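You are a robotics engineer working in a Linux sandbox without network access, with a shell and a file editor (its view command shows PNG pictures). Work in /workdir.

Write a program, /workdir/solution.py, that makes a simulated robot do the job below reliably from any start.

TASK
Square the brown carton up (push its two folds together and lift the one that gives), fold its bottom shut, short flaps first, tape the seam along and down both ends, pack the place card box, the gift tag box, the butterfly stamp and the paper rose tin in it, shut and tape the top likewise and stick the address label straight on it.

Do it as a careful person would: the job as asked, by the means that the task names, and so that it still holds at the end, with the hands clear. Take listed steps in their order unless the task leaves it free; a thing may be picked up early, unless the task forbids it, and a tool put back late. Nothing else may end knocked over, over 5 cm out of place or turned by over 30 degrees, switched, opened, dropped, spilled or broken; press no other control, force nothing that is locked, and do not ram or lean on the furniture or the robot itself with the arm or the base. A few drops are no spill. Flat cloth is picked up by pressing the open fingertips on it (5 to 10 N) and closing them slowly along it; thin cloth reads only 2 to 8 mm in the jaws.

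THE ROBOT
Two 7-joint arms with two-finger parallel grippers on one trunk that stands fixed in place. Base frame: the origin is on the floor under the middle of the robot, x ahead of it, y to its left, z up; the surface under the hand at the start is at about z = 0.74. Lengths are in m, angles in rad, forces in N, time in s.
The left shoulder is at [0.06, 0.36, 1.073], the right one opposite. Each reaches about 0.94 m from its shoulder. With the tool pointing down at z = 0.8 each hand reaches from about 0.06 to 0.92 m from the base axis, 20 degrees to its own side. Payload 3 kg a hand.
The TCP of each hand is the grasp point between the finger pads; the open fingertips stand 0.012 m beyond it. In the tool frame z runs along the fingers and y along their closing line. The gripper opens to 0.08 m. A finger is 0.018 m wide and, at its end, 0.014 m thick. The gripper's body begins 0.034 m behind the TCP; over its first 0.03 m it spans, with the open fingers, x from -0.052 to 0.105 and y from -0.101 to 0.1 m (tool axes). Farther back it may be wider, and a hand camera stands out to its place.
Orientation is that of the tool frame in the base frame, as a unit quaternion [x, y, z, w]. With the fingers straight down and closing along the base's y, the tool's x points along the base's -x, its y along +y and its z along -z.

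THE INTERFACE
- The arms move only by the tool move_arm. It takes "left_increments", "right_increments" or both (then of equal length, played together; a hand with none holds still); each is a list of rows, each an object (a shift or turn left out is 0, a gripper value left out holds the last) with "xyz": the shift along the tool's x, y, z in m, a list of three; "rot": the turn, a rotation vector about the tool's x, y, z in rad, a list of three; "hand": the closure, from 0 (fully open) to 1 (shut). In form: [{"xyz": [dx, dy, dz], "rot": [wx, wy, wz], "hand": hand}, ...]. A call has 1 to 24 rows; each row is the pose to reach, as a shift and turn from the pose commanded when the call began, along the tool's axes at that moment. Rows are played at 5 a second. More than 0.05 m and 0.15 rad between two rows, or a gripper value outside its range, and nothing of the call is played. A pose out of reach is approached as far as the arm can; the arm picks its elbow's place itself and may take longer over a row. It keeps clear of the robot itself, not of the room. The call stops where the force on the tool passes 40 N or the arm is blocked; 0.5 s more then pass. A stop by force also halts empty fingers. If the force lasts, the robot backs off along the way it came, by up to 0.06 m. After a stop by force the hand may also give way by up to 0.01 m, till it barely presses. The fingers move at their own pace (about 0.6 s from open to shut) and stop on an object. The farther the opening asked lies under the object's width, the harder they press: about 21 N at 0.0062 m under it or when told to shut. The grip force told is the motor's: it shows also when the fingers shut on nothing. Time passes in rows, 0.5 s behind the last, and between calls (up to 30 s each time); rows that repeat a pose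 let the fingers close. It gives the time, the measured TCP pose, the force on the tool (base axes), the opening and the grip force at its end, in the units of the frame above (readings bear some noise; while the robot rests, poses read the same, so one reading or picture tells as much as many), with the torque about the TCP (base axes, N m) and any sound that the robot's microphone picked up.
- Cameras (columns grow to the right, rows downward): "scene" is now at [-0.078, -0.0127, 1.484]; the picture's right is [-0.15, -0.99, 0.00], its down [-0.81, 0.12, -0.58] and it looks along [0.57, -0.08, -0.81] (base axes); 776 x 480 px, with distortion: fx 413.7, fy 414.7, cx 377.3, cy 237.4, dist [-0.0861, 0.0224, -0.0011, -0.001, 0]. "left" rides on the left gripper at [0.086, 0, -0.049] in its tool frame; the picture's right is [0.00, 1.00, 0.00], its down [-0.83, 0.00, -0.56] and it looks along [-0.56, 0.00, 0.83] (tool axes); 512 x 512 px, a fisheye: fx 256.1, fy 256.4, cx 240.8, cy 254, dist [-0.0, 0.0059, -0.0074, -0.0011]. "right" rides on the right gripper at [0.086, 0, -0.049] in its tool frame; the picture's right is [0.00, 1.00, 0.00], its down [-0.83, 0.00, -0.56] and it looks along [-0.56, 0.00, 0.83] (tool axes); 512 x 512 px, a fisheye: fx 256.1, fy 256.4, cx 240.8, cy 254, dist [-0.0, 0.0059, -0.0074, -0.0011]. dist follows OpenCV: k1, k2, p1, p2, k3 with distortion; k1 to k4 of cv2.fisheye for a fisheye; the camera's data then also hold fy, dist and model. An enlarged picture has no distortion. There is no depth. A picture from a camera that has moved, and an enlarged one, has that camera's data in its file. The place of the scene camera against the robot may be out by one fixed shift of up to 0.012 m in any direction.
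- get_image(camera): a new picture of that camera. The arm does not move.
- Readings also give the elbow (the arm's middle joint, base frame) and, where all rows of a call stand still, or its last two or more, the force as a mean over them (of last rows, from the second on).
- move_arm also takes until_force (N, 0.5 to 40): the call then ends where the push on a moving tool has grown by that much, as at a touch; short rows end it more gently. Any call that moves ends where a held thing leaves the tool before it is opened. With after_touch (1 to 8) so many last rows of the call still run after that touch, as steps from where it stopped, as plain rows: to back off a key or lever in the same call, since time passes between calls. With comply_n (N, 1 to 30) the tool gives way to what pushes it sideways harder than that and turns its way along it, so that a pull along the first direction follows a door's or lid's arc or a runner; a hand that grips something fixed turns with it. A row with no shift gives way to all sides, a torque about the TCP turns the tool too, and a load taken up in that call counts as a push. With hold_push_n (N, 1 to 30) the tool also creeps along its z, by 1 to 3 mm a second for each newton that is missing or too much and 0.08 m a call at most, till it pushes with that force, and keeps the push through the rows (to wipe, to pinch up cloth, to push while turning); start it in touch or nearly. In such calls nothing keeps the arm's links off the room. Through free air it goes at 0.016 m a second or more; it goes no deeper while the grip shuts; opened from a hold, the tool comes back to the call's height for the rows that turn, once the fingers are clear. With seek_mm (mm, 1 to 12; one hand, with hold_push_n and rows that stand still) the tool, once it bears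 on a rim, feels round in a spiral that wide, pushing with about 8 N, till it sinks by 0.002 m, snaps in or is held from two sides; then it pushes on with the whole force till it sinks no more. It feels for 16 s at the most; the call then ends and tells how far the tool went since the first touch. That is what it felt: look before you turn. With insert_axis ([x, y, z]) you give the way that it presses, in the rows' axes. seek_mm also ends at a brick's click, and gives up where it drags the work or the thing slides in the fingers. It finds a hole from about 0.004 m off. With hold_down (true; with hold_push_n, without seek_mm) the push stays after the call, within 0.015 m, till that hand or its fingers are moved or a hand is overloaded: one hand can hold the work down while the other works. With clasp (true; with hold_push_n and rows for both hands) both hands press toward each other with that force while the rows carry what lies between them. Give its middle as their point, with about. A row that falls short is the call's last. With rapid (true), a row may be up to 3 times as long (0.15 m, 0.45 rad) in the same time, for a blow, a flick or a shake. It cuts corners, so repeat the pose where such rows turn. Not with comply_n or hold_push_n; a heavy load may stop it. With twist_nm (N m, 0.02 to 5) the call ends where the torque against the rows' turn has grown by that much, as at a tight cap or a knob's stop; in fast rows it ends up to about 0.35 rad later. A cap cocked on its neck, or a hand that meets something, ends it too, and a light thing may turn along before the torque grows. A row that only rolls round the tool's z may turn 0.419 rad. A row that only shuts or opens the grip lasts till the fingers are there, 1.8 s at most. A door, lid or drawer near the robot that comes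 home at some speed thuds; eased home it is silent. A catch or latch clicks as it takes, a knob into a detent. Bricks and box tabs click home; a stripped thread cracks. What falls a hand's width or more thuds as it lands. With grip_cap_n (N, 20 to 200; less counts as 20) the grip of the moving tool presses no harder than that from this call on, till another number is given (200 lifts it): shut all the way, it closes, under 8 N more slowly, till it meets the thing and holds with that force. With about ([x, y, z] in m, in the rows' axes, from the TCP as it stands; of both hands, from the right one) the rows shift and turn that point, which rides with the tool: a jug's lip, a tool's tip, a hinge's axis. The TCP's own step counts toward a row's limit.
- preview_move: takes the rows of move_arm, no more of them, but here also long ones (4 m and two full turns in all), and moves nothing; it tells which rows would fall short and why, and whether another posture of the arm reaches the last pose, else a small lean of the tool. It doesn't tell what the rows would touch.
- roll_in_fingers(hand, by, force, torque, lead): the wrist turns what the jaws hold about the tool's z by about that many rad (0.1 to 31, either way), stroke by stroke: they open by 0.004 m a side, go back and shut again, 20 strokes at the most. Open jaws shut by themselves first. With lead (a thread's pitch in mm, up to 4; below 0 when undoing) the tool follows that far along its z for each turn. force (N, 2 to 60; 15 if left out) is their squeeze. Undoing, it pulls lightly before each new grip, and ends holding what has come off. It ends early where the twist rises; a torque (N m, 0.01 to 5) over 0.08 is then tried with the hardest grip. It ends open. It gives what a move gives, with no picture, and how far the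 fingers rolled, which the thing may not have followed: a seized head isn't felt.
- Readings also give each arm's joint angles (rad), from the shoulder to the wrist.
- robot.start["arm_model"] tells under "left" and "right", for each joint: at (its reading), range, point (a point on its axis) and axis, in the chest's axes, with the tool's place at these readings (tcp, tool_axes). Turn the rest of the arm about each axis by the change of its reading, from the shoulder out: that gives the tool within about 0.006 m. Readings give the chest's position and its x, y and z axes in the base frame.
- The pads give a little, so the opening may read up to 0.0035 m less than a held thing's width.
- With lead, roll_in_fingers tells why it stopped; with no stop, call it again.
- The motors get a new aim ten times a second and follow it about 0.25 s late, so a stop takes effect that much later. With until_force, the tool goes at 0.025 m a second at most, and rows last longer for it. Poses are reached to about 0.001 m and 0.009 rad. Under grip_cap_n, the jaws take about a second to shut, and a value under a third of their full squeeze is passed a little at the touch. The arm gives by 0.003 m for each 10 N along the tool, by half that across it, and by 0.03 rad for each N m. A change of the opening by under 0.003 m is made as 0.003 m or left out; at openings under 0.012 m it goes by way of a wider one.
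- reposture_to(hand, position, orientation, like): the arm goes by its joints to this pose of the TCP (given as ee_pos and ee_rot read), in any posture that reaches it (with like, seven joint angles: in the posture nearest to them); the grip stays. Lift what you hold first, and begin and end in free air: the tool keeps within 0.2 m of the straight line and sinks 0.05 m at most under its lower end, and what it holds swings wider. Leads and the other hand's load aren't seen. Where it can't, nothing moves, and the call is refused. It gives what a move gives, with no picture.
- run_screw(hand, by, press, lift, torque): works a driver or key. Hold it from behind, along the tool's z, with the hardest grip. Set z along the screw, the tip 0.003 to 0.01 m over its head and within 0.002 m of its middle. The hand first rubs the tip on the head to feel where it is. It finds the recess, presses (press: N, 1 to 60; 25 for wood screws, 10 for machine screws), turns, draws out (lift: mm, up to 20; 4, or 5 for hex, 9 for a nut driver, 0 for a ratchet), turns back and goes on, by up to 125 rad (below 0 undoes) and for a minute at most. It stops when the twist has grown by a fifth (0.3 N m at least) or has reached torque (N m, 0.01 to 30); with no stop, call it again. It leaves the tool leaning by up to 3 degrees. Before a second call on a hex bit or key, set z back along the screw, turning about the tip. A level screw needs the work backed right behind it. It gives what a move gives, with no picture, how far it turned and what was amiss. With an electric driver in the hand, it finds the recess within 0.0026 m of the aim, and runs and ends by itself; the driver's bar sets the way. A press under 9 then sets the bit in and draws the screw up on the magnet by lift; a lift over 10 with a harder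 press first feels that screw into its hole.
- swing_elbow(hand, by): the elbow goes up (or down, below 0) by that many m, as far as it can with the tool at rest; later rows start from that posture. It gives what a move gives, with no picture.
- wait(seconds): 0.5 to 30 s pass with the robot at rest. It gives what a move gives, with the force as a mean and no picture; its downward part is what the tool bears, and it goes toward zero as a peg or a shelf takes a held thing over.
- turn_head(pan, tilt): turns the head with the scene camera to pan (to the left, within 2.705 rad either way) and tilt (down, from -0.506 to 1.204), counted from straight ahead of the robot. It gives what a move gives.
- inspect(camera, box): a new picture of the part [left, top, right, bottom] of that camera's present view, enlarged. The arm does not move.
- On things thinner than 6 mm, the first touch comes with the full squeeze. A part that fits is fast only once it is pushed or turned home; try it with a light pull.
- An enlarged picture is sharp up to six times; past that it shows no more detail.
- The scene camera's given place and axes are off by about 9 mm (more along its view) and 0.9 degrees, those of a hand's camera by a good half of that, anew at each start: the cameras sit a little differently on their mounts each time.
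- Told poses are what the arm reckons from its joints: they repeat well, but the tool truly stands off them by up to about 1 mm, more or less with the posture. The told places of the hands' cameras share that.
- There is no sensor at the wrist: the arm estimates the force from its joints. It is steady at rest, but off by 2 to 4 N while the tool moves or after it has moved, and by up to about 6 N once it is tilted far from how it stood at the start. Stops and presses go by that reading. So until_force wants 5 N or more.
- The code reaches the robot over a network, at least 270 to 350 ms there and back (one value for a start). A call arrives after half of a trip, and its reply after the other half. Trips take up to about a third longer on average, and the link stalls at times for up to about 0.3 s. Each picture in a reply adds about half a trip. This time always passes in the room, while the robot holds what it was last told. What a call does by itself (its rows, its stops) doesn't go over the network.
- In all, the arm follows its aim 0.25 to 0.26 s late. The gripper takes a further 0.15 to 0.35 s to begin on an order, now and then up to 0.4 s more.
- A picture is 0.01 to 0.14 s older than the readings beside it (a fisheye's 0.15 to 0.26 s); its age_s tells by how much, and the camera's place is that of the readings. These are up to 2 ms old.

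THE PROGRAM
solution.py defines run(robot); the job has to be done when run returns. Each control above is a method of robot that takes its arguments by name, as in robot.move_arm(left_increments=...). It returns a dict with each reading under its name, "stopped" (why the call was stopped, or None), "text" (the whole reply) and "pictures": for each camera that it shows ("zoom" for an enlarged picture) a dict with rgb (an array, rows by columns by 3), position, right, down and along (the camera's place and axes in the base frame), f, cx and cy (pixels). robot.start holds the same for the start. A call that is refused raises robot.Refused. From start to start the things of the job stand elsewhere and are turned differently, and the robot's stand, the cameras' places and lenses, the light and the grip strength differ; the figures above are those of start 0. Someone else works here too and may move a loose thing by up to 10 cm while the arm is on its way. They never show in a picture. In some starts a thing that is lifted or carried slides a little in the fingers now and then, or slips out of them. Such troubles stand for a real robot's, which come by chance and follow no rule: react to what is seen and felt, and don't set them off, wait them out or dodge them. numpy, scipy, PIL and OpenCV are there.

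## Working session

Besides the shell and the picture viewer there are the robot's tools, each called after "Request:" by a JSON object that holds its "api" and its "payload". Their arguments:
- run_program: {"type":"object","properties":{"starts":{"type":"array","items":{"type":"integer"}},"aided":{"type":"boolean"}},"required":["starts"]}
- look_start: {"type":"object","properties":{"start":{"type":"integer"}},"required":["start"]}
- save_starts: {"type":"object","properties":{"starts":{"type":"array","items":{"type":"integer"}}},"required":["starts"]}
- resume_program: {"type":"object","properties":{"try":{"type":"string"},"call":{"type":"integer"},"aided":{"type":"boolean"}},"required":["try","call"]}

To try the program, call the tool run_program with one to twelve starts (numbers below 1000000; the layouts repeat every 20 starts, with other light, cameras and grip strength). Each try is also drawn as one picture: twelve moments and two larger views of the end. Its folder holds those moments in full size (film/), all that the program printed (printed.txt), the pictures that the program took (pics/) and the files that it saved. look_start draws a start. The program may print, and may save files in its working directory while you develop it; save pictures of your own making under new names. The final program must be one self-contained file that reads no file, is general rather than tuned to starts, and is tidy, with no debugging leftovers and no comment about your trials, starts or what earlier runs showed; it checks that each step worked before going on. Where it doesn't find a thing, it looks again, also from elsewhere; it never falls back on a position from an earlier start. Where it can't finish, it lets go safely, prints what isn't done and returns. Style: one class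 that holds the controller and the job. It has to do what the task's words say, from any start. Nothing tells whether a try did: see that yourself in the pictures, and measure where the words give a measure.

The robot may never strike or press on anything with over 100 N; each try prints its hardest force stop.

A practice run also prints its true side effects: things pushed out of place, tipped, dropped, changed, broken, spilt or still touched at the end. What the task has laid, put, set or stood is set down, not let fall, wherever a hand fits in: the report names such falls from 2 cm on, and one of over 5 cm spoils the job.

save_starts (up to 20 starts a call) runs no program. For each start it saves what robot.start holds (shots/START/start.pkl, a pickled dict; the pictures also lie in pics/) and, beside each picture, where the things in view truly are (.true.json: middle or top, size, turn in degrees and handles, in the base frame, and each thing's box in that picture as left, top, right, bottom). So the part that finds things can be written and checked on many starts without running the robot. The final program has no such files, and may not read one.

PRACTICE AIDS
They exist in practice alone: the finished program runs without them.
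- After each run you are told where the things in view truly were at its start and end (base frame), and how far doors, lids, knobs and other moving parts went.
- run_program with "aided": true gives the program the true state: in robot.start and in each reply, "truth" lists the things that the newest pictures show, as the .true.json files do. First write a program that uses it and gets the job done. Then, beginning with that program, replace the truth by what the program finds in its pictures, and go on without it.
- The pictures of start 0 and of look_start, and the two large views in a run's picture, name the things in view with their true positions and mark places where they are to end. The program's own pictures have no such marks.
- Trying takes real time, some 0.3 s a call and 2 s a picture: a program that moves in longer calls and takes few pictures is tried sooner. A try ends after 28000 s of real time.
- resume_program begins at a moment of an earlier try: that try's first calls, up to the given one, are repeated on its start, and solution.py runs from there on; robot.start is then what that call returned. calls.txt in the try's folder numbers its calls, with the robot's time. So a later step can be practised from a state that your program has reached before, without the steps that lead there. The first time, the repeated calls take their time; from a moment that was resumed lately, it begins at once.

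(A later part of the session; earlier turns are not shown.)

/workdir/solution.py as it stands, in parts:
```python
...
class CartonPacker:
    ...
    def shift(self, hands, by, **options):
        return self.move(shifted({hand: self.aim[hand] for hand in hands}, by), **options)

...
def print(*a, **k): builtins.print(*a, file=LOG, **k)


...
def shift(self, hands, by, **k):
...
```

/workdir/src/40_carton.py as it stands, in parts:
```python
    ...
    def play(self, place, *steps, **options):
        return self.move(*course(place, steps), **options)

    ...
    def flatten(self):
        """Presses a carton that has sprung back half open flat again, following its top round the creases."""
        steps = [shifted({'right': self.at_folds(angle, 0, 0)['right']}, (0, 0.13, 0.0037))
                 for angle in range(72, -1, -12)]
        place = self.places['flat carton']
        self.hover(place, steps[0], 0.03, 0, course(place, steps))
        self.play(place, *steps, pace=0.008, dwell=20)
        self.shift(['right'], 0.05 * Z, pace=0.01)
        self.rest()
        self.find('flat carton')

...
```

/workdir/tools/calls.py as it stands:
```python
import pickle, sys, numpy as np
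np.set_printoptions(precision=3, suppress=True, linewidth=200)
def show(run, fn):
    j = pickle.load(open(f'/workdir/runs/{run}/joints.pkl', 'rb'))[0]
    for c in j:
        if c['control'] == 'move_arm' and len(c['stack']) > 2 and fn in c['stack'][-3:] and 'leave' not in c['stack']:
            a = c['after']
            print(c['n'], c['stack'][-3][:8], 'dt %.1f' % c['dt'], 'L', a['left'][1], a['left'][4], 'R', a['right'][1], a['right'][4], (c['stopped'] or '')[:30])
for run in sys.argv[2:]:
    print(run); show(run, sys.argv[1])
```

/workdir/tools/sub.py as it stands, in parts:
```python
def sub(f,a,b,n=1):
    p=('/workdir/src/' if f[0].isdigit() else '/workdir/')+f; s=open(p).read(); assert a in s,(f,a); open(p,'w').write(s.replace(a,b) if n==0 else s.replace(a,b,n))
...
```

```bash
cd /workdir; cat src/10_move.py; cat src/90_run.py
```

```text
class CartonPacker:
    def __init__(self, robot):
        self.robot = robot
        self.state = dict(robot.start)
        self.arms = robot.start['arm_model']
        self.aim = {hand: self.pose(hand) for hand in SIDE}
        self.places = {}
        self.whites = {}
        self.mounts = {camera: (np.zeros(3), Rotation.identity()) for camera in ('scene', *SIDE)}
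        self.opened = False  # whether the flat carton has been bent open
        self.shapes = []  # those that the carton may have by now
        self.outsets = {hand: self.joints(hand) for hand in SIDE}  # the postures in which the last steps began
        self.jams = []  # outsets from which a hand fell short in the present action
        self.held = {}  # what each hand carries or holds down
        self.stray = None  # what has slipped out of a hand and is not found yet
        self.scene = None
        self.wall = None  # the y at which the table ends at the wall on the right
        self.gun_home = self.gun_left = None  # where the gun belongs, and where the hand last left it
        self.lowering = None  # the steps that lay the gun down when it hangs from the hand

    # ------------------------------------------------------------------ moving

    def call(self, control, **arguments):
        try:
            reply = getattr(self.robot, control)(**arguments)
        except self.robot.Refused as refusal:
            raise RuntimeError(f'{control} was refused: {refusal}') from refusal
        self.state.update(reply)
        return reply

    def pose(self, hand):
        return np.array(self.state[f'{hand}_ee_pos']), Rotation.from_quat(self.state[f'{hand}_ee_rot'])

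    def force(self, hand):
        return np.array(self.state[f'{hand}_force'])

    def gap(self, hand):
        return self.state[f'{hand}_finger_gap']

    def joints(self, hand):
        return np.array([self.state[f'{hand}_joint angles']])

    def arrived(self, hand):
        """Whether the hand is at its aim, allowing for how far the arm gives under load."""
        (point, attitude), (aim, aimed) = self.pose(hand), self.aim[hand]
        return (np.linalg.norm(point - aim) < 0.006 + np.linalg.norm(self.force(hand)) / 2200
                and (attitude.inv() * aimed).magnitude() < 0.08)

    def increments(self, hands, steps, **closure):
        """Steps as the robot takes them: from the present aim and along the tool's axes."""
        rows = {}
        for hand in hands:
            origin, back = self.aim[hand][0], self.aim[hand][1].inv()
            rows[f'{hand}_increments'] = [
                {'xyz': back.apply(step[hand][0] - origin).tolist(), 'rot': (back * step[hand][1]).as_rotvec().tolist(),
                 **closure} for step in steps if hand in step]
        return rows

    def move(self, *steps, pace=0.045, gap=None, dwell=0, roughly=False, **options):
        """Goes through the steps in straight lines, pace m a row.

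        Returns False if until_force ended it or if, going roughly, a hand fell short."""
        hands = [hand for hand in SIDE if any(hand in step for step in steps)]
        rows = rows_through({hand: self.aim[hand] for hand in hands}, steps, pace)
        rows += rows[-1:] * dwell
        closure = {} if gap is None else {'hand': 1 - gap / 0.08}
        for first in range(0, len(rows), 24):
            batch = rows[first:first + 24]
            stopped = self.call('move_arm', **self.increments(hands, batch, **closure), **options)['stopped'] or ''
            self.aim.update(batch[-1])
            short = [hand for hand in hands if not self.arrived(hand)]
            if stopped or short:
                self.aim.update({hand: self.pose(hand) for hand in SIDE if hand in hands or f'{hand} hand' in stopped})
            self.check_loads(stopped)
            if 'left the tool' in stopped:  # it was only brushed, not carried
                row = int(re.search(r'row (\d+)', stopped)[1])
                return self.move(*rows[first + row - 1:], pace=pace, gap=gap, roughly=roughly, **options)
            if 'until_force' in options if stopped else short and roughly:
                return False
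            if stopped or short:
                self.jams += [(hand, self.outsets[hand]) for hand in short]
                raise RuntimeError(stopped or f'the {short[0]} hand fell short of its pose')
        return True

    def check_loads(self, stopped):
        """Raises if a thing has slipped out of a hand, and notes where that was."""
        widths = {'gun': HANDLE, **{name: size[1] for name, size in GOODS.items()}}
        for hand, name in list(self.held.items()):
            gone = 'left the tool' in stopped and f'{hand} hand' in stopped
            if gone or self.gap(hand) < widths.get(name, 0) - 0.008:
                del self.held[hand]
                self.stray, self.lowering = name, None
                self.places[name] = np.append(self.pose(hand)[0][:2], (TABLE, 0))
                raise RuntimeError(f'the {name} slipped out of the {hand} hand')

    def shift(self, hands, by, **options):
        return self.move(shifted({hand: self.aim[hand] for hand in hands}, by), **options)

    def grip(self, hand, gap, **options):
        self.move({hand: self.aim[hand]}, gap=gap, dwell=3, **options)

    def press(self, hand, direction, force, most):
        """Goes on along a direction until the hand is pushed back with that force or the work gives way.

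        Tells how far it went."""
        free, gone, given = self.force(hand), 0.0, 0.0
        while (missing := force - (free - self.force(hand)) @ direction) > 0 and given < 0.0025:
            if gone > most:
                raise RuntimeError(f'the {hand} hand found nothing to press on')
            stride = np.clip(missing / 2200, 0.0008, 0.003)
            self.shift([hand], stride * direction)
            gone, given = gone + stride, given + stride * (missing < force / 2)
        return gone

    def repose(self, hand, pose, like):
        """Goes through free air by the joints, into the posture nearest to the given one. Tells whether it can."""
        try:
            reply = self.robot.reposture_to(hand=hand, position=pose[0].tolist(),
                                            orientation=pose[1].as_quat().tolist(), like=list(like))
        except self.robot.Refused:
            return False
        self.state.update(reply)
        self.aim[hand] = self.pose(hand)
        self.check_loads(reply['stopped'] or '')
        if reply['stopped']:
            raise RuntimeError(reply['stopped'])
        return True

    def repose_by_halves(self, hand, pose, like):
        """Goes into a posture by way of the one halfway there, unless the tool sinks or swings far for that."""
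        halfway, ends = (self.joints(hand) + like) / 2, np.array([self.aim[hand][0], pose[0]])
        _, _, (point,), attitude = self.chain(hand, halfway)
        return (point[2] > ends[:, 2].min() - 0.02 and np.linalg.norm(point - ends.mean(0)) < 0.25
                and self.repose(hand, (point, attitude[0]), halfway[0]) and self.repose(hand, pose, like))

    def chain(self, hand, joints):
        """For rows of joint angles: a point on each joint's axis, the axes, the TCP and the tool's attitude."""
        arm, spin, shift, points, axes = self.arms[hand], np.eye(3), np.array(self.state['chest position']), [], []
        for point, axis, angles in zip(arm['point'], arm['axis'], (joints - arm['at']).T):
            points.append(shift + spin @ point)
            axes.append(spin @ unit(axis))
            spin = spin @ Rotation.from_rotvec(np.outer(angles, unit(axis))).as_matrix()
            shift = points[-1] - spin @ point
        return points, axes, shift + spin @ arm['tcp'], Rotation.from_matrix(spin @ np.transpose(arm['tool_axes']))

    def toward(self, hand, joints, pose):
        """Brings rows of joint angles nearer to a pose by the least change, as the robot does.

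        Also tells what leeway each had: at the joints' limits, to keep the elbow up and out of view, to keep the
        arm off the wall on its right, and between the bulges of its forearm and its shoulder."""
        (points, axes, tcp, attitude), side = self.chain(hand, joints), SIDE[hand]
        miss = np.c_[pose[0] - tcp, (pose[1] * attitude.inv()).as_rotvec()]
        slopes = np.stack([np.hstack(np.broadcast_arrays(np.cross(axis, tcp - point), axis))
                           for point, axis in zip(points, axes)], 1)
        change = (slopes @ np.linalg.solve(slopes.swapaxes(1, 2) @ slopes + 1e-4 * np.eye(6), miss[..., None]))[..., 0]
        (low, high), elbow = np.transpose(self.arms[hand]['range']), points[3]
        forearm = points[5] + axes[4] * ((elbow - points[5]) * axes[4]).sum(1, keepdims=True)
        bulges = np.min([np.linalg.norm(points[5] - side * 0.09 * axes[5] - points[1] + out * axes[1], axis=1)
                         for out in (-0.075, 0.075)], axis=0)
        leeway = np.c_[joints - low, high - joints, 3 * (side * elbow[:, 1] - 0.15), 3 * (elbow[:, 2] - 1),
                       6 * (np.minimum(elbow[:, 1] - 0.015, forearm[:, 1]) - self.wall - 0.01), 6 * (bulges - 0.13),
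                       1 - 20 * np.linalg.norm(miss, axis=1)]
        return joints + change / np.maximum(np.abs(change).max(1, keepdims=True) / 0.5, 1), leeway

    def strain(self, hand, joints, pose, steps):
        """How near the arm comes to its limits on its way from a pose through the steps, for each posture to start in.

        Each limit that it reaches counts as 1; those that it passes count more, and so does a jam from that posture.
        As the arm may swing its elbow a little otherwise, the postures on either side count too."""
        jammed = sum(np.abs(joints - outset).max(1) < 0.5 for other, outset in self.jams if other == hand)
        least, joints = np.inf, np.vstack([joints + swing * np.eye(7)[2] for swing in (-0.2, 0, 0.2)])
        for row in rows_through({hand: pose}, steps):
            joints, leeway = self.toward(hand, self.toward(hand, joints, row[hand])[0], row[hand])
            least = np.minimum(least, leeway)
        strain = (np.exp(-np.maximum(least, 0) / LEEWAY) - np.minimum(least, 0) / LEEWAY).sum(1)
        return np.average(np.minimum(strain, 12).reshape(3, -1), axis=0, weights=(1, 4, 1)) + 2 * jammed

    def prepare(self, hand, pose, steps, most=np.inf):
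        """Goes to a pose in another posture if the arm has too little leeway to take the steps from there as it is.

        No joint turns by more than most for that."""
        self.outsets[hand] = self.joints(hand)
        as_it_is = self.strain(hand, self.joints(hand), self.aim[hand], [{hand: pose}, *steps])[0]
        if as_it_is < 0.2:
            return
        low, high = np.clip(np.transpose(self.arms[hand]['range']), self.joints(hand) - most, self.joints(hand) + most)
        postures = np.random.default_rng(0).uniform(low, high, (400, 7))
        for _ in range(25):
            postures, leeway = self.toward(hand, np.clip(postures, low, high), pose)
        postures = postures[(leeway.min(1) > 0) & (leeway[:, -1] > 0.9)]
        if not len(postures):
            return
        strain = self.strain(hand, postures, pose, [{hand: pose}, *steps])
        strain += 0.02 * np.abs(postures - self.joints(hand)).sum(1) + (postures[:, 1] < -0.6)  # shoulder turned over
        better = []
        while strain.min() < as_it_is - 0.05:
            better.append(postures[strain.argmin()])
            strain[np.abs(postures - better[-1]).max(1) < 0.5] = np.inf
        if (any(self.repose(hand, pose, posture) for posture in better)
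                or as_it_is > 2.5 and any(self.repose_by_halves(hand, pose, posture) for posture in better)):
            self.outsets[hand] = self.joints(hand)

    def carry(self, hand, *steps):
        """Takes a load through the steps, if need be with the elbow swung or from higher up in another posture."""
        self.prepare(hand, self.aim[hand], steps, most=0.8)
        if self.strain(hand, self.joints(hand), self.aim[hand], steps)[0] > 2.5:
            self.rise([hand], 1.15)
            self.prepare(hand, overhead(steps[0], 1.15)[hand], steps)
        self.move(steps[0], *steps)

    def rise(self, hands, height=1.05):
        low = {hand: self.aim[hand] for hand in hands if self.aim[hand][0][2] < height - 0.005}
        if low and not self.move(overhead(low, height), roughly=True):
            if min(self.aim[hand][0][2] for hand in low) < height - 0.06:
                raise RuntimeError('a hand cannot be raised')

    def rest(self, hands=tuple(SIDE)):
        """Takes the hands that hold at most the label up and aside, out of the scene camera's view of the work."""
        hands = [hand for hand in hands if self.held.get(hand) in (None, 'label')]
        if not hands:
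            return
        homes = {hand: (np.array([0.6, 0.4 * SIDE[hand], 1.08]), DOWN) for hand in hands}
        raised = overhead({hand: self.aim[hand] for hand in hands}, 1.08)
        parted = {hand: (point + SIDE[hand] * np.clip(0.25 - SIDE[hand] * point[1], 0, 0.1) * Y, attitude)
                  for hand, (point, attitude) in raised.items()}
        self.move(raised, raised, parted, roughly=True)
        for hand in hands:
            if self.aim[hand][0][2] < 1.0:
                self.move(overhead({hand: self.aim[hand]}, 1.08), roughly=True)
            far = np.abs(self.joints(hand) - AT_REST).max() > 0.6
            if far and not self.repose(hand, homes[hand], AT_REST):
                self.move({hand: (homes[hand][0], self.aim[hand][1])}, roughly=True)
                if not self.repose(hand, homes[hand], AT_REST):
                    self.repose_by_halves(hand, homes[hand], AT_REST)
        self.move(homes)

    # ------------------------------------------------------------------ the job

    def steps(self):
        """What is to be done, each step with its actions. An action that fails can be begun again."""
        return [('find the things', self.survey),
                ('square the carton up', self.make_room, self.square_up),
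                ('stand it bottom up', self.stand_up),
                ('fold the bottom shut', lambda: self.fold_flaps(BOTTOM_UP, 0)),
                ('tape the bottom', *self.taping(BOTTOM_UP)),
                ('turn the carton over', self.lay_down, self.set_upright),
                ('spread the top flaps', self.spread_flaps),
                *((f'pack the {name}', lambda name=name: self.pack(name)) for name in GOODS),
                ('fold the top shut', lambda: self.fold_flaps(UPRIGHT, SPREAD)),
                ('tape the top', *self.taping(UPRIGHT), self.tidy_gun),
                ('stick the label on', self.lay_label, self.smooth_label)]

    def let_go(self):
        """Puts back what the hands carry, lets go of all else and takes them away."""
        for hand in SIDE:
            name = self.held.get(hand)
            if name == 'gun':
                self.shift([hand], 0.06 * Z - 0.06 * heading(self.places['carton'][3] + 90), pace=0.01)
                self.put_gun_down()
            elif name in GOODS:
                self.put_back(name)
            elif name is None:
                self.shift([hand], 0.02 * Z, pace=0.005, gap=min(self.gap(hand) + 0.015, 0.08), roughly=True)
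        if 'left' in self.held:
            self.release_flaps()
        self.rest()

    def put_label_back(self, hand):
        place = within(self.places['feeder'], (0.02, 0, 0, 0))
        self.make_way(hand)
        self.hover(place, self.laying(hand)[0], 0.02, None)
        self.play(place, *self.laying(hand), pace=0.005)
        self.release_label(hand, place)
        self.rest()

    def attempt(self, action):
        self.jams = []
        for _ in range(3):
            try:
                if self.stray:
                    self.find_stray()
                action()
                return True
            except RuntimeError as trouble:
                if not self.recover(trouble):
                    break
        return False

    def recover(self, trouble):
        print(f'Trouble: {trouble}.')
        for _ in range(3):
            try:
                self.let_go()
                return True
            except RuntimeError as error:
                print(f'Trouble in letting go: {error}.')
        return False

    def run(self):
        steps = self.steps()
        while steps and all(self.attempt(action) for action in steps[0][1:]):
            steps.pop(0)
        for hand in [hand for hand, name in self.held.items() if name == 'label']:
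            self.attempt(lambda: self.put_label_back(hand))
        print('Not done: ' + ', '.join(step[0] for step in steps) + '.' if steps else 'The job is done.')


def run(robot):
    CartonPacker(robot).run()
```

```bash
cd /workdir; ls -d runs/125*; python3 tools/calls.py flatten runs/125* 2>&1 | cut -c1-220 | head -50
```

```text
runs/125_start236
runs/125_start240
runs/125_start241
runs/125_start247
runs/125_start249
runs/125_start258
runs/125_start236
Traceback (most recent call last):
  File "/workdir/tools/calls.py", line 10, in <module>
    print(run); show(run, sys.argv[1])
                ~~~~^^^^^^^^^^^^^^^^^^
  File "/workdir/tools/calls.py", line 4, in show
    j = pickle.load(open(f'/workdir/runs/{run}/joints.pkl', 'rb'))[0]
                    ~~~~^^^^^^^^^^^^^^^^^^^^^^^^^^^^^^^^^^^^^^^^^
FileNotFoundError: [Errno 2] No such file or directory: '/workdir/runs/runs/125_start236/joints.pkl'
```

```bash
cd /workdir; python3 tools/calls.py flatten 125_start236 125_start240 125_start241 125_start258 2>&1 | cut -c1-220 | head -50
```

```text
125_start236
53 flatten dt 1.9 L [0.6   0.4   1.079] [ 0.9 -1.1  0.7] R [0.498 0.165 0.932] [-0.6  0.5 -0.5] 
57 flatten dt 3.0 L [0.6   0.4   1.079] [ 0.  -1.2  0. ] R [ 0.498 -0.04   1.08 ] [-1.   1.4 -0.2] 
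59 flatten dt 1.0 L [0.6  0.4  1.08] [ 0.  -1.4  0.5] R [ 0.6   -0.4    1.079] [ 0.4  0.6 -0.1] 
125_start240
81 flatten dt 1.8 L [0.6   0.399 1.081] [-0.2 -0.6 -0.1] R [ 0.424 -0.021  0.932] [ 0.9  1.2 -0.6] 
85 flatten dt 3.0 L [0.6  0.4  1.08] [ 0.1 -1.3 -0.2] R [ 0.427 -0.224  1.081] [ 0.2  0.9 -0.6] 
87 flatten dt 1.0 L [0.6  0.4  1.08] [ 0.4 -1.3  0.4] R [ 0.6   -0.401  1.08 ] [-0.2  1.6  0.1] 
125_start241
57 flatten dt 1.8 L [0.6   0.4   1.079] [-0.8 -0.8  1.3] R [0.444 0.135 0.932] [-0.4 -0.8  0.2] 
67 flatten dt 1.9 L [0.6   0.4   1.079] [-1.4  1.3 -0.5] R [0.444 0.135 0.933] [-0.6 -1.8  3. ] 
71 flatten dt 3.1 L [0.6   0.4   1.079] [ 2.3 -0.1 -2.1] R [ 0.447 -0.069  1.081] [-0.3 -0.8 -0.2] 
73 flatten dt 1.0 L [0.6   0.4   1.079] [ 0.4  1.7 -0.6] R [ 0.6  -0.4   1.08] [ 0.2 -0.8  1.1] 
125_start258
64 flatten dt 1.9 L [0.6   0.399 1.081] [-0.4 -0.8  0. ] R [ 0.44  -0.059  0.933] [-0.1  0.4  1.2] 
74 flatten dt 1.9 L [0.6   0.399 1.08 ] [ 0.  -1.1  0. ] R [ 0.442 -0.058  0.932] [ 0.3  1.1 -1.1] 
```

```bash
cd /workdir; cat tools/calls.py; python3 tools/calls.py play 125_start236 125_start240 125_start241 125_start258 2>&1 | cut -c1-220 | grep -E "^(125|5[3-8] |8[1-5] |6[4-9] |7[0-6] )"
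```

```text
import pickle, sys, numpy as np
np.set_printoptions(precision=3, suppress=True, linewidth=200)
def show(run, fn):
    j = pickle.load(open(f'/workdir/runs/{run}/joints.pkl', 'rb'))[0]
    for c in j:
        if c['control'] == 'move_arm' and len(c['stack']) > 2 and fn in c['stack'][-3:] and 'leave' not in c['stack']:
            a = c['after']
            print(c['n'], c['stack'][-3][:8], 'dt %.1f' % c['dt'], 'L', a['left'][1], a['left'][4], 'R', a['right'][1], a['right'][4], (c['stopped'] or '')[:30])
for run in sys.argv[2:]:
    print(run); show(run, sys.argv[1])
125_start236
54 play dt 5.6 L [0.6   0.4   1.079] [ 0.4 -1.4  0.7] R [0.499 0.065 0.791] [-1.4  0.6  0.3] 
55 play dt 5.6 L [0.6  0.4  1.08] [ 0.4 -1.8  0.5] R [0.499 0.062 0.764] [-2.2 -0.1  9.6] 
65 play dt 2.2 L [0.534 0.232 0.764] [-0.1 -1.6  0.4] R [ 0.524 -0.099  0.769] [-0.5  0.4 -0.8] 
66 play dt 1.5 L [0.534 0.232 0.76 ] [-1.9  0.2  9.5] R [ 0.524 -0.1    0.764] [-1.3 -1.2  6.2] 
67 play dt 3.4 L [0.535 0.291 0.76 ] [ 0.1 -4.9  9.6] R [ 0.525 -0.04   0.764] [-0.6 -4.5  7. ] 
81 play dt 1.8 L [0.5   0.309 0.754] [ 1.1 -1.5 -0.4] R [ 0.489 -0.058  0.803] [ 0.9  0.4 -1.7] 
82 play dt 1.8 L [0.5   0.309 0.755] [ 1.  -1.6 -0.3] R [ 0.488 -0.087  0.781] [ 0.4  0.2 -0.9] 
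83 play dt 1.8 L [0.5   0.307 0.754] [ 0.8 -1.1  0. ] R [ 0.489 -0.062  0.779] [ 1.  -0.2 -1.1] 
84 play dt 1.8 L [0.5   0.308 0.755] [ 0.7 -1.7 -0.5] R [ 0.489 -0.058  0.803] [ 0.6  0.3 -1.7] 
85 play dt 2.0 L [0.5   0.309 0.755] [ 0.2 -1.6 -1.1] R [ 0.488 -0.087  0.781] [-0.9  0.3  0.4] 
125 play dt 1.7 L [0.499 0.307 0.754] [ 1.7 -1.2 -0.2] R [ 0.489 -0.064  0.768] [ 0.6 -1.  -1. ] 
125_start240
53 play dt 2.0 L [0.421 0.114 0.767] [-0.2  5.  -1.9] R [ 0.429 -0.225  0.87 ] [ 0.5 -3.9  2.1] 
55 play dt 2.8 L [0.422 0.086 0.774] [1.2 7.3 0.7] R [ 0.428 -0.149  0.905] [-0.2 -0.8  7.6] 
56 play dt 2.1 L [0.421 0.104 0.776] [ 1.1 -0.8 -0.1] R [ 0.429 -0.148  0.905] [-0.7 -0.1  7.7] 
57 play dt 2.6 L [0.421 0.183 0.975] [ 1.3 -0.7  0.1] R [ 0.429 -0.148  0.905] [-1.1  0.6  8.2] 
58 play dt 3.4 L [0.421 0.183 0.975] [0.8 0.  0.9] R [ 0.425 -0.061  0.858] [ 0.4  1.4 -1.2] 
82 play dt 5.6 L [0.6   0.4   1.081] [-0.9 -1.7 -0.3] R [ 0.428 -0.122  0.792] [-0.7  1.6  1.2] 
83 play dt 5.6 L [0.6   0.4   1.081] [ 0.1 -1.8 -0.4] R [ 0.428 -0.125  0.763] [-1.7  0.3  8.9] 
125 play dt 2.0 L [0.453 0.134 0.754] [ 1.5 -1.6  0.2] R [ 0.429 -0.263  0.777] [0.1 0.7 0. ] 
125_start241
58 play dt 5.7 L [0.6   0.4   1.079] [ 0.  -1.2 -0.2] R [0.448 0.035 0.791] [-0.2  0.6  0.3] 
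68 play dt 5.6 L [0.6   0.4   1.079] [ 1.4 -0.2 -0.8] R [0.448 0.034 0.791] [0.  0.7 0.4] 
69 play dt 5.6 L [0.6   0.4   1.079] [ 1.3 -0.2 -0.9] R [0.448 0.031 0.763] [ 0.  -0.3 11.2] 
81 play dt 2.0 L [0.477 0.265 0.761] [ 2.6  5.7 11.4] R [ 0.478 -0.068  0.764] [ 1.1 -3.7  6.5] 
125_start258
53 play dt 2.1 L [0.438 0.075 0.768] [ 0.9  7.7 -2. ] R [ 0.444 -0.262  0.87 ] [ 0.  -3.1  1.5] 
55 play dt 2.9 L [0.439 0.047 0.774] [ 2.6  9.6 -1.8] R [ 0.443 -0.186  0.905] [-0.1 -1.   7.2] 
65 play dt 5.6 L [0.6   0.399 1.08 ] [-0.3  0.4  0. ] R [ 0.442 -0.158  0.791] [-1.6  2.2  2.2] 
66 play dt 2.2 L [0.6   0.399 1.08 ] [-0.1 -0.7  0.1] R [ 0.443 -0.159  0.783] [1.  2.5 5.2] stopped in row 5 (right hand):
75 play dt 5.7 L [0.6   0.399 1.08 ] [-0.2 -0.9  0.5] R [ 0.444 -0.158  0.791] [-0.5  0.8  1.5] 
76 play dt 2.4 L [0.6   0.399 1.08 ] [-0.7  0.6  0.8] R [ 0.445 -0.16   0.782] [-0.2  2.5  4.6] stopped in row 5 (right hand):
```

```bash
cd /workdir; python3 - <<'E'
exec(open('/workdir/tools/sub.py').read())
sub('40_carton.py',"""        self.play(place, *steps, pace=0.008, dwell=20)
        self.shift(['right'], 0.05 * Z, pace=0.01)
""","""        if not self.play(place, *steps, pace=0.005, dwell=20, until_force=22):
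            raise RuntimeError('the carton does not go flat again')
        self.shift(['right'], 0.05 * Z, pace=0.01)
""")
E
python3 tools/build.py final; awk 'length>120{print FILENAME": "FNR}' solution.py; wc solution.py; python3 - <<'E'
import ast,re,collections
src=open('/workdir/solution.py').read()
t=ast.parse(src)
names=set()
for n in ast.walk(t):
    if isinstance(n,(ast.FunctionDef,ast.ClassDef)): names.add(n.name)
for n in t.body:
    if isinstance(n,ast.Assign):
        for x in ast.walk(n.targets[0]):
            if isinstance(x,ast.Name): names.add(x.id)
    if isinstance(n,(ast.Import,ast.ImportFrom)):
        for a in n.names: names.add(a.asname or a.name)
for n in sorted(names):
    if len(re.findall(r'\b'+re.escape(n)+r'\b',src))<2: print('unused',n)
E
cat src/50_tape.py
```

```text
  1814  11939 100816 solution.py
unused __init__
    # ------------------------------------------------------------------ the tape

    def sight(self, name, step, height, gap, onward, slack=1):
        """Hovers over a step onto a thing. Tells whether the hand's camera shows the thing where it was.

        With more slack, less of it has to show and it may be farther off."""
        (hand,), place = step, self.places[name]
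        self.hover(place, step, height, gap, onward)
        if self.see(name, self.look(hand), shown=1 / slack):
            return apart(self.places[name], place) < 0.012 * slack
        self.rest()
        self.find(name)
        return False

    def grasp(self, name, step, width, onward=(), spare=0.022, tolerance=0.008):
        """Takes a step onto a thing and grips it. Gives up if the thing is elsewhere than it was."""
        (hand,), opening, before = step, width + spare, backed(step, 0.04)
        if not self.sight(name, step, 0.09, opening, onward):
            return False
        place = self.places[name]
        self.play(place, before)
        if (self.play(place, step, pace=0.005, until_force=14)
                and self.see(name, self.look(hand), shown=0.7) and apart(self.places[name], place) < tolerance):
            self.places[name] = place
            self.grip(hand, 0)
            if abs(self.gap(hand) - width) < 0.006:
                return True
            self.grip(hand, opening)
        self.play(place, before, pace=0.01)
        return False

    def grippable(self, name, grasp, opening, carton):
        """Whether the hand has room for a grasp on a thing. If not, it drags the thing by its top to where it has."""
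        (hand,), place, (foot, top) = grasp, self.places[name], DRAGGED[name]
        things = {*self.around_carton(), carton} - {name, self.stray, 'board'}
        places = self.grid(place, np.arange(-18, 19) * 0.007, np.arange(-18, 19) * 0.007, 0)
        room, way = self.room_to_grip(grasp, opening, places, things), apart(places, place)
        if room[way.argmin()] > -0.001:
            return True
        level = self.on_board(places) if place[2] > TABLE else self.room_to_slide(foot, place, places, ['board'])
        room = np.min([room, level, self.room_to_slide(foot, place, places, things),
                       self.room(np.array([(*top[:2], -0.01, 0.02)]), places, ['table edge'])], axis=0)
        self.drag(name, hand, self.roomiest(places, room, 0.1 * way + self.cramp([grasp], places, 0.3) / 4), things)
        return False

    def drag(self, name, hand, goal, things):
        """Drags a thing to a place with the shut fingertips on its top, the hand turned clear of other things."""
        def merit(yaw, tilt):
            step = self.on_top(hand, top, yaw - place[3], tilt)
            room = min(*self.room(self.swept([step]), ends, things), 0.012,
                       *self.clearance(self.swept([step]), ends[:1], place, higher))
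            return room - np.hypot(yaw / 4, tilt) / 8000 - self.cramp([step], ends, 0.28).max() / 4, yaw, tilt

        place, (_, top, *higher) = self.places[name], DRAGGED[name]
        ends = np.array([place, goal])
        _, yaw, tilt = max(merit(yaw, tilt) for yaw in range(-180, 180, 20) for tilt in (-55, -40, -20, 0, 20, 35))
        step = self.on_top(hand, top, yaw - place[3], tilt)
        if self.sight(name, step, 0.09, 0, [placed(goal, step)], slack=2):
            self.play(self.places[name], shifted(step, 0.006 * Z), pace=0.005, until_force=10)
            self.press(hand, -Z, 10, 0.025)
            self.shift([hand], (goal - self.places[name])[:3], pace=0.005)
            self.places[name] = np.append(goal[:3], self.places[name][3])
            self.shift([hand], 0.03 * Z, pace=0.01)

    def gun_stand(self, steps, *others, home=None, work=np.zeros((0, 4))):
        """The nearest place for the gun, or the one nearest to home, with room for steps on it and for other work."""
        gun, things = self.places['gun'], {*self.around_carton(), *others} - {'gun'}
        places = self.grid(gun, np.arange(-26, 27) * 0.005, np.arange(-16, 17) * 0.005, np.arange(-2, 3) * 6)
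        way = apart(places, gun)
        room = np.min([self.room_to_slide(GUN_FOOT, gun, places, things), self.room(self.swept(steps), places, things),
                       self.room(self.swept([self.on_handle()]), places, things) + (way == 0),
                       self.room(self.beads(disc(0, 0, 0.02, 0)), places, ['table edge']),
                       self.room_left('gun', places, work)], axis=0)
        strain = 0.05 * way + self.cramp(steps, places, GUN_SPAN) / 4
        merit = np.minimum(room, 0.012) - (strain if home is None else apart(places, home) / 5)
        return gun if merit[way.argmin()] > merit.max() - 0.004 else places[merit.argmax()]

    def grasp_gun(self, step, onward):
        gripped = self.grasp('gun', step, HANDLE, onward)
        if gripped and apart(self.places['gun'], self.gun_left) > 0.025:
            self.gun_home = self.places['gun']  # someone else has put it there
        return gripped

    def slide_gun(self, choose):
        """Slides the gun over the table to the place that choose gives, unless it is there."""
        for _ in range(6):
            goal, step = choose(), self.on_handle()
            if apart(goal, self.places['gun']) == 0:
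                return
            if self.grasp_gun(step, [placed(goal, step)]):
                self.play(goal, step, pace=0.006)
                self.grip('right', 2 * HANDLE)
                self.places['gun'] = self.gun_left = goal
                self.shift(['right'], 0.03 * Z)
                return
        raise RuntimeError('the gun could not be moved')

    def over_gun(self, place, other):
        """The lowest step over the gun's place from which it can swing to another step and meet nothing."""
        (point, attitude), things = self.at_gun(*GUN_HELD)['right'], self.around_carton() - {'gun'}
        corners = np.vstack([block(*part[:4], z, count=3)[:, :3] for part in BULK['gun'] for z in (0, part[4])])
        balls = np.vstack([self.beads(attitude.inv().apply(corners - point)), HAND])
        for height in (0.12, 0.16, 0.2, 0.24):
            step = placed(place, {'right': (point + height * Z, attitude)})
            way = [{'right': blend(step['right'], other['right'], share)} for share in np.linspace(0, 1, 11)]
            if self.room(self.swept(way, balls), np.zeros((1, 4)), things)[0] > 0.025:
                break
        return step

    def take_gun(self, goal):
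        """Picks the gun up and carries it to a step."""
        step = self.at_gun(*GUN_HELD)
        for _ in range(6):
            self.slide_gun(lambda: self.gun_stand([step], 'site', 'carton'))
            if self.grasp_gun(step, [self.over_gun(self.places['gun'], goal), goal]):
                self.held['right'], self.gun_left = 'gun', self.places['gun']
                self.shift(['right'], 0.04 * Z, pace=0.008)
                return self.move(self.over_gun(self.places['gun'], goal), goal)
        raise RuntimeError('the gun could not be gripped')

    def put_gun_down(self):
        place, step = self.gun_left, self.at_gun(*GUN_HELD)
        if self.lowering:
            self.carry('right', *self.lowering[:2])
            self.move(*self.lowering[2:], pace=0.012)
        else:
            self.carry('right', self.over_gun(place, self.aim), placed(place, shifted(step, 0.05 * Z)))
            self.play(place, shifted(step, -0.002 * Z), pace=0.0025, until_force=14)
        del self.held['right']
        self.places['gun'], self.lowering = place, None
        self.grip('right', 2 * HANDLE)
        self.move(backed({'right': self.aim['right']}, 0.06), pace=0.02)

    def topple_gun(self):
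        """Pulls a gun that stands on its roll over: onto its plate, unless there is more room on the other side."""
        place, things = self.places['tipped gun'], {*self.around_carton(), 'carton'} - {'gun'}
        lies = self.beads(block(-0.05, 0.12, -0.05, 0.05, 0.03))
        side = max((-1, 1), key=lambda side: side / -50 + min(
            self.room(lies, within(place, (0, side * 0.08, 0, 0))[None], [*things, 'table edge'])[0], 0))
        self.drag('tipped gun', 'right', within(place, (0, side * 0.07, 0, 0)), things)
        self.rest()

    def right_gun(self, name):
        """Leaves the fallen gun if it lies well near its stand; else slides it there, or lifts it if it has to."""
        place, stand, things = self.places[name], self.gun_left, {*self.around_carton(), 'carton'} - {'gun'}
        free = abs(place[3] - stand[3]) < 70 and self.room_to_slide(GUN_FOOT, place, stand[None], things)[0] > 0
        if name == 'gun' and apart(place, stand) < 0.06:
            self.gun_left = place
        elif name == 'gun' and free:
            self.gun_left = place
            self.slide_gun(lambda: stand)
            self.rest()
        else:
            self.retrieve_gun(name)

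    def retrieve_gun(self, name):
        """Lifts the fallen gun by its butt, so that it hangs nose down, and lays it right side up near its stand."""
        def plan(facing):
            step = shifted(self.at_butt(facing), -DROOP * Z * (name != 'gun'))
            laid = facing if name == 'gun' else -facing
            arc = [self.at_butt(laid, angle) for angle in range(80, -1, -8)]
            self.places['gun'] = self.gun_left
            goal = self.gun_stand(arc[::2], 'carton')
            merit = sum(min(self.room(self.swept([end]), there, things)[0], 0.01) - self.cramp([end], there, 0.3)[0]
                        for end, there in ((step, place[None]), (arc[-1], goal[None])))
            return merit, facing, step, goal, course(goal, [self.hanging(laid, 0), shifted(arc[0], 0.03 * Z), *arc])

        things = {*self.around_carton(), 'carton'} - {'gun'}
        for _ in range(5):
            place = self.places[name]
            _, facing, step, goal, lowering = max(plan(1), plan(-1))
            self.places['gun'] = self.places[name] = place
            lifted, plumb = course(place, [self.hanging(facing, HANG), self.hanging(facing, 0)])
            way = [lifted, plumb, *self.swivel(plumb, lowering[0])]
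            if (self.grippable(name, step, 2 * HANDLE, 'carton')
                    and self.grasp(name, step, HANDLE, way + lowering, tolerance=0.035)):
                self.held['right'], self.gun_left, self.lowering = 'gun', goal, lowering
                self.move(lifted, pace=0.012)
                self.move(*way[1:], pace=0.02)
                self.put_gun_down()
                self.rest()
                self.gun_left = self.find('gun')
                return
        raise RuntimeError('the fallen gun could not be gripped')

    @staticmethod
    def swivel(start, end):
        """Steps between two of the right hand, which points down, that turn it the way round that its wrist allows."""
        (point, attitude), (goal, _) = start['right'], end['right']
        first, last = (np.degrees(np.arctan2(*step['right'][1].apply(X)[1::-1])) for step in (start, end))
        angle = wrap(last - 280) - wrap(first - 280)
        return [{'right': (point + share * (goal - point), turn(Z, share * angle) * attitude)}
                for share in (0.33, 0.67)]

    def tidy_gun(self):
        """Brings the gun back to where it belongs."""
        for _ in range(2):
            if apart(self.find('gun'), self.gun_home) > 0.025:
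                self.slide_gun(lambda: self.gun_stand([self.on_handle()], 'carton', home=self.gun_home))
                self.rest()

    def hold_shut(self, mid):
        """Presses the long flaps down with the left hand, on the half of the seam that is not taped next."""
        top = mid + LID
        place = self.approach('carton', self.on_seam(top), 0.11, 0.08)
        self.play(place, self.on_seam(top + 0.06), pace=0.012)
        self.play(place, self.on_seam(top + 0.008), pace=0.005, gap=0.06)
        self.held['left'], self.shapes = 'flaps', standing(mid, 90)
        self.see('carton', self.look('scene', place), 0.03, shown=0.5)
        self.shapes = standing(mid, 42) + standing(mid, 90)

    def release_flaps(self):
        del self.held['left']
        self.shift(['left'], 0.06 * Z, pace=0.01)

    def stroke(self, top):
        """Rolls tape from the middle of the seam to its right end and on down the end wall."""
        def steps(*rows):
            return [placed(place, self.with_roller(along, top + height, lean)) for along, height, lean in rows]

        def roll(*rows, pace):
            self.move(*steps(*rows), pace=pace)

        place = self.places['carton']
        self.take_gun(*steps((0.17, 0.08, 45)))
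        whole = steps((-0.012, 0.04, 30), (-0.012, 0, 30), (0.111, 0, 50), (0.125, 0, 80), (0.118, -0.06, 80),
                      (0.21, 0.04, 55))
        self.prepare('right', self.aim['right'], whole, most=0.8)
        roll((-0.012, 0.04, 30), pace=0.045)
        roll((-0.012, 0.017, 30), pace=0.006)
        level = 0.017 - self.press('right', -Z, 7.5, 0.025)
        roll((0.04, level, 35), (0.08, level, 43), (0.111, level, 50), pace=0.01)
        roll((0.119, level + 0.001, 65), (0.125, level, 80), (0.129, level - 0.004, 80), (0.129, level - 0.011, 80),
             pace=0.004)
        wall = 0.129 - self.press('right', heading(place[3] + 90), 6, 0.022)
        roll((wall, level - 0.06, 80), (wall, level - 0.06, 80), (wall + 0.01, level - 0.06, 80), pace=0.005)
        roll((0.17, -0.03, 72), (0.21, 0.04, 55), pace=0.02)

    def taped(self, top):
        """Whether the tape, which is redder than the card, covers the right half of the seam and runs down the end."""
        self.hover(self.places['carton'], {'right': (np.array([0, -0.15, top]), frame(-Z, -Y))}, 0.1, 0.08)
        picture = self.look('right')
        if not self.see('carton', picture):
            return False
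        rgb = cv2.GaussianBlur(picture['rgb'].astype(np.float32), (0, 0), 1) / picture['white']
        redness = np.log((rgb[..., 0] + 0.02) / (rgb[..., 1] + 0.02))
        line = np.array([(0, -y, top) for y in np.arange(0, 0.106, 0.005)]
                        + [(0, -END, top - depth) for depth in np.arange(0.012, 0.046, 0.004)])
        tints = {x: self.sample(picture, redness, spot(self.places['carton'], line + x * X))
                 for x in (-0.042, -0.011, 0.011, 0.042)}
        lead = np.minimum(tints[-0.011] - tints[-0.042], tints[0.011] - tints[0.042])
        return median_filter(lead, 3).min() > 0.06

    def tape_half(self, mid):
        for _ in range(3):
            if self.taped(mid + LID):
                return self.leave(self.places['carton'], standing(mid, 90), 0)
            self.rest()
            self.hold_shut(mid)
            self.stroke(mid + LID)
            self.put_gun_down()
            self.release_flaps()
            self.rest(['left'])
        raise RuntimeError('the tape does not hold')

    def taping(self, mid):
        """The arm can roll tape toward the right only, so the carton is turned for the second half of the seam."""
        return (lambda: self.tape_half(mid), lambda: self.turn_on(mid, 1, 100, -80),
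                lambda: self.turn_on(mid, -1, 0, 0), lambda: self.tape_half(mid))
```

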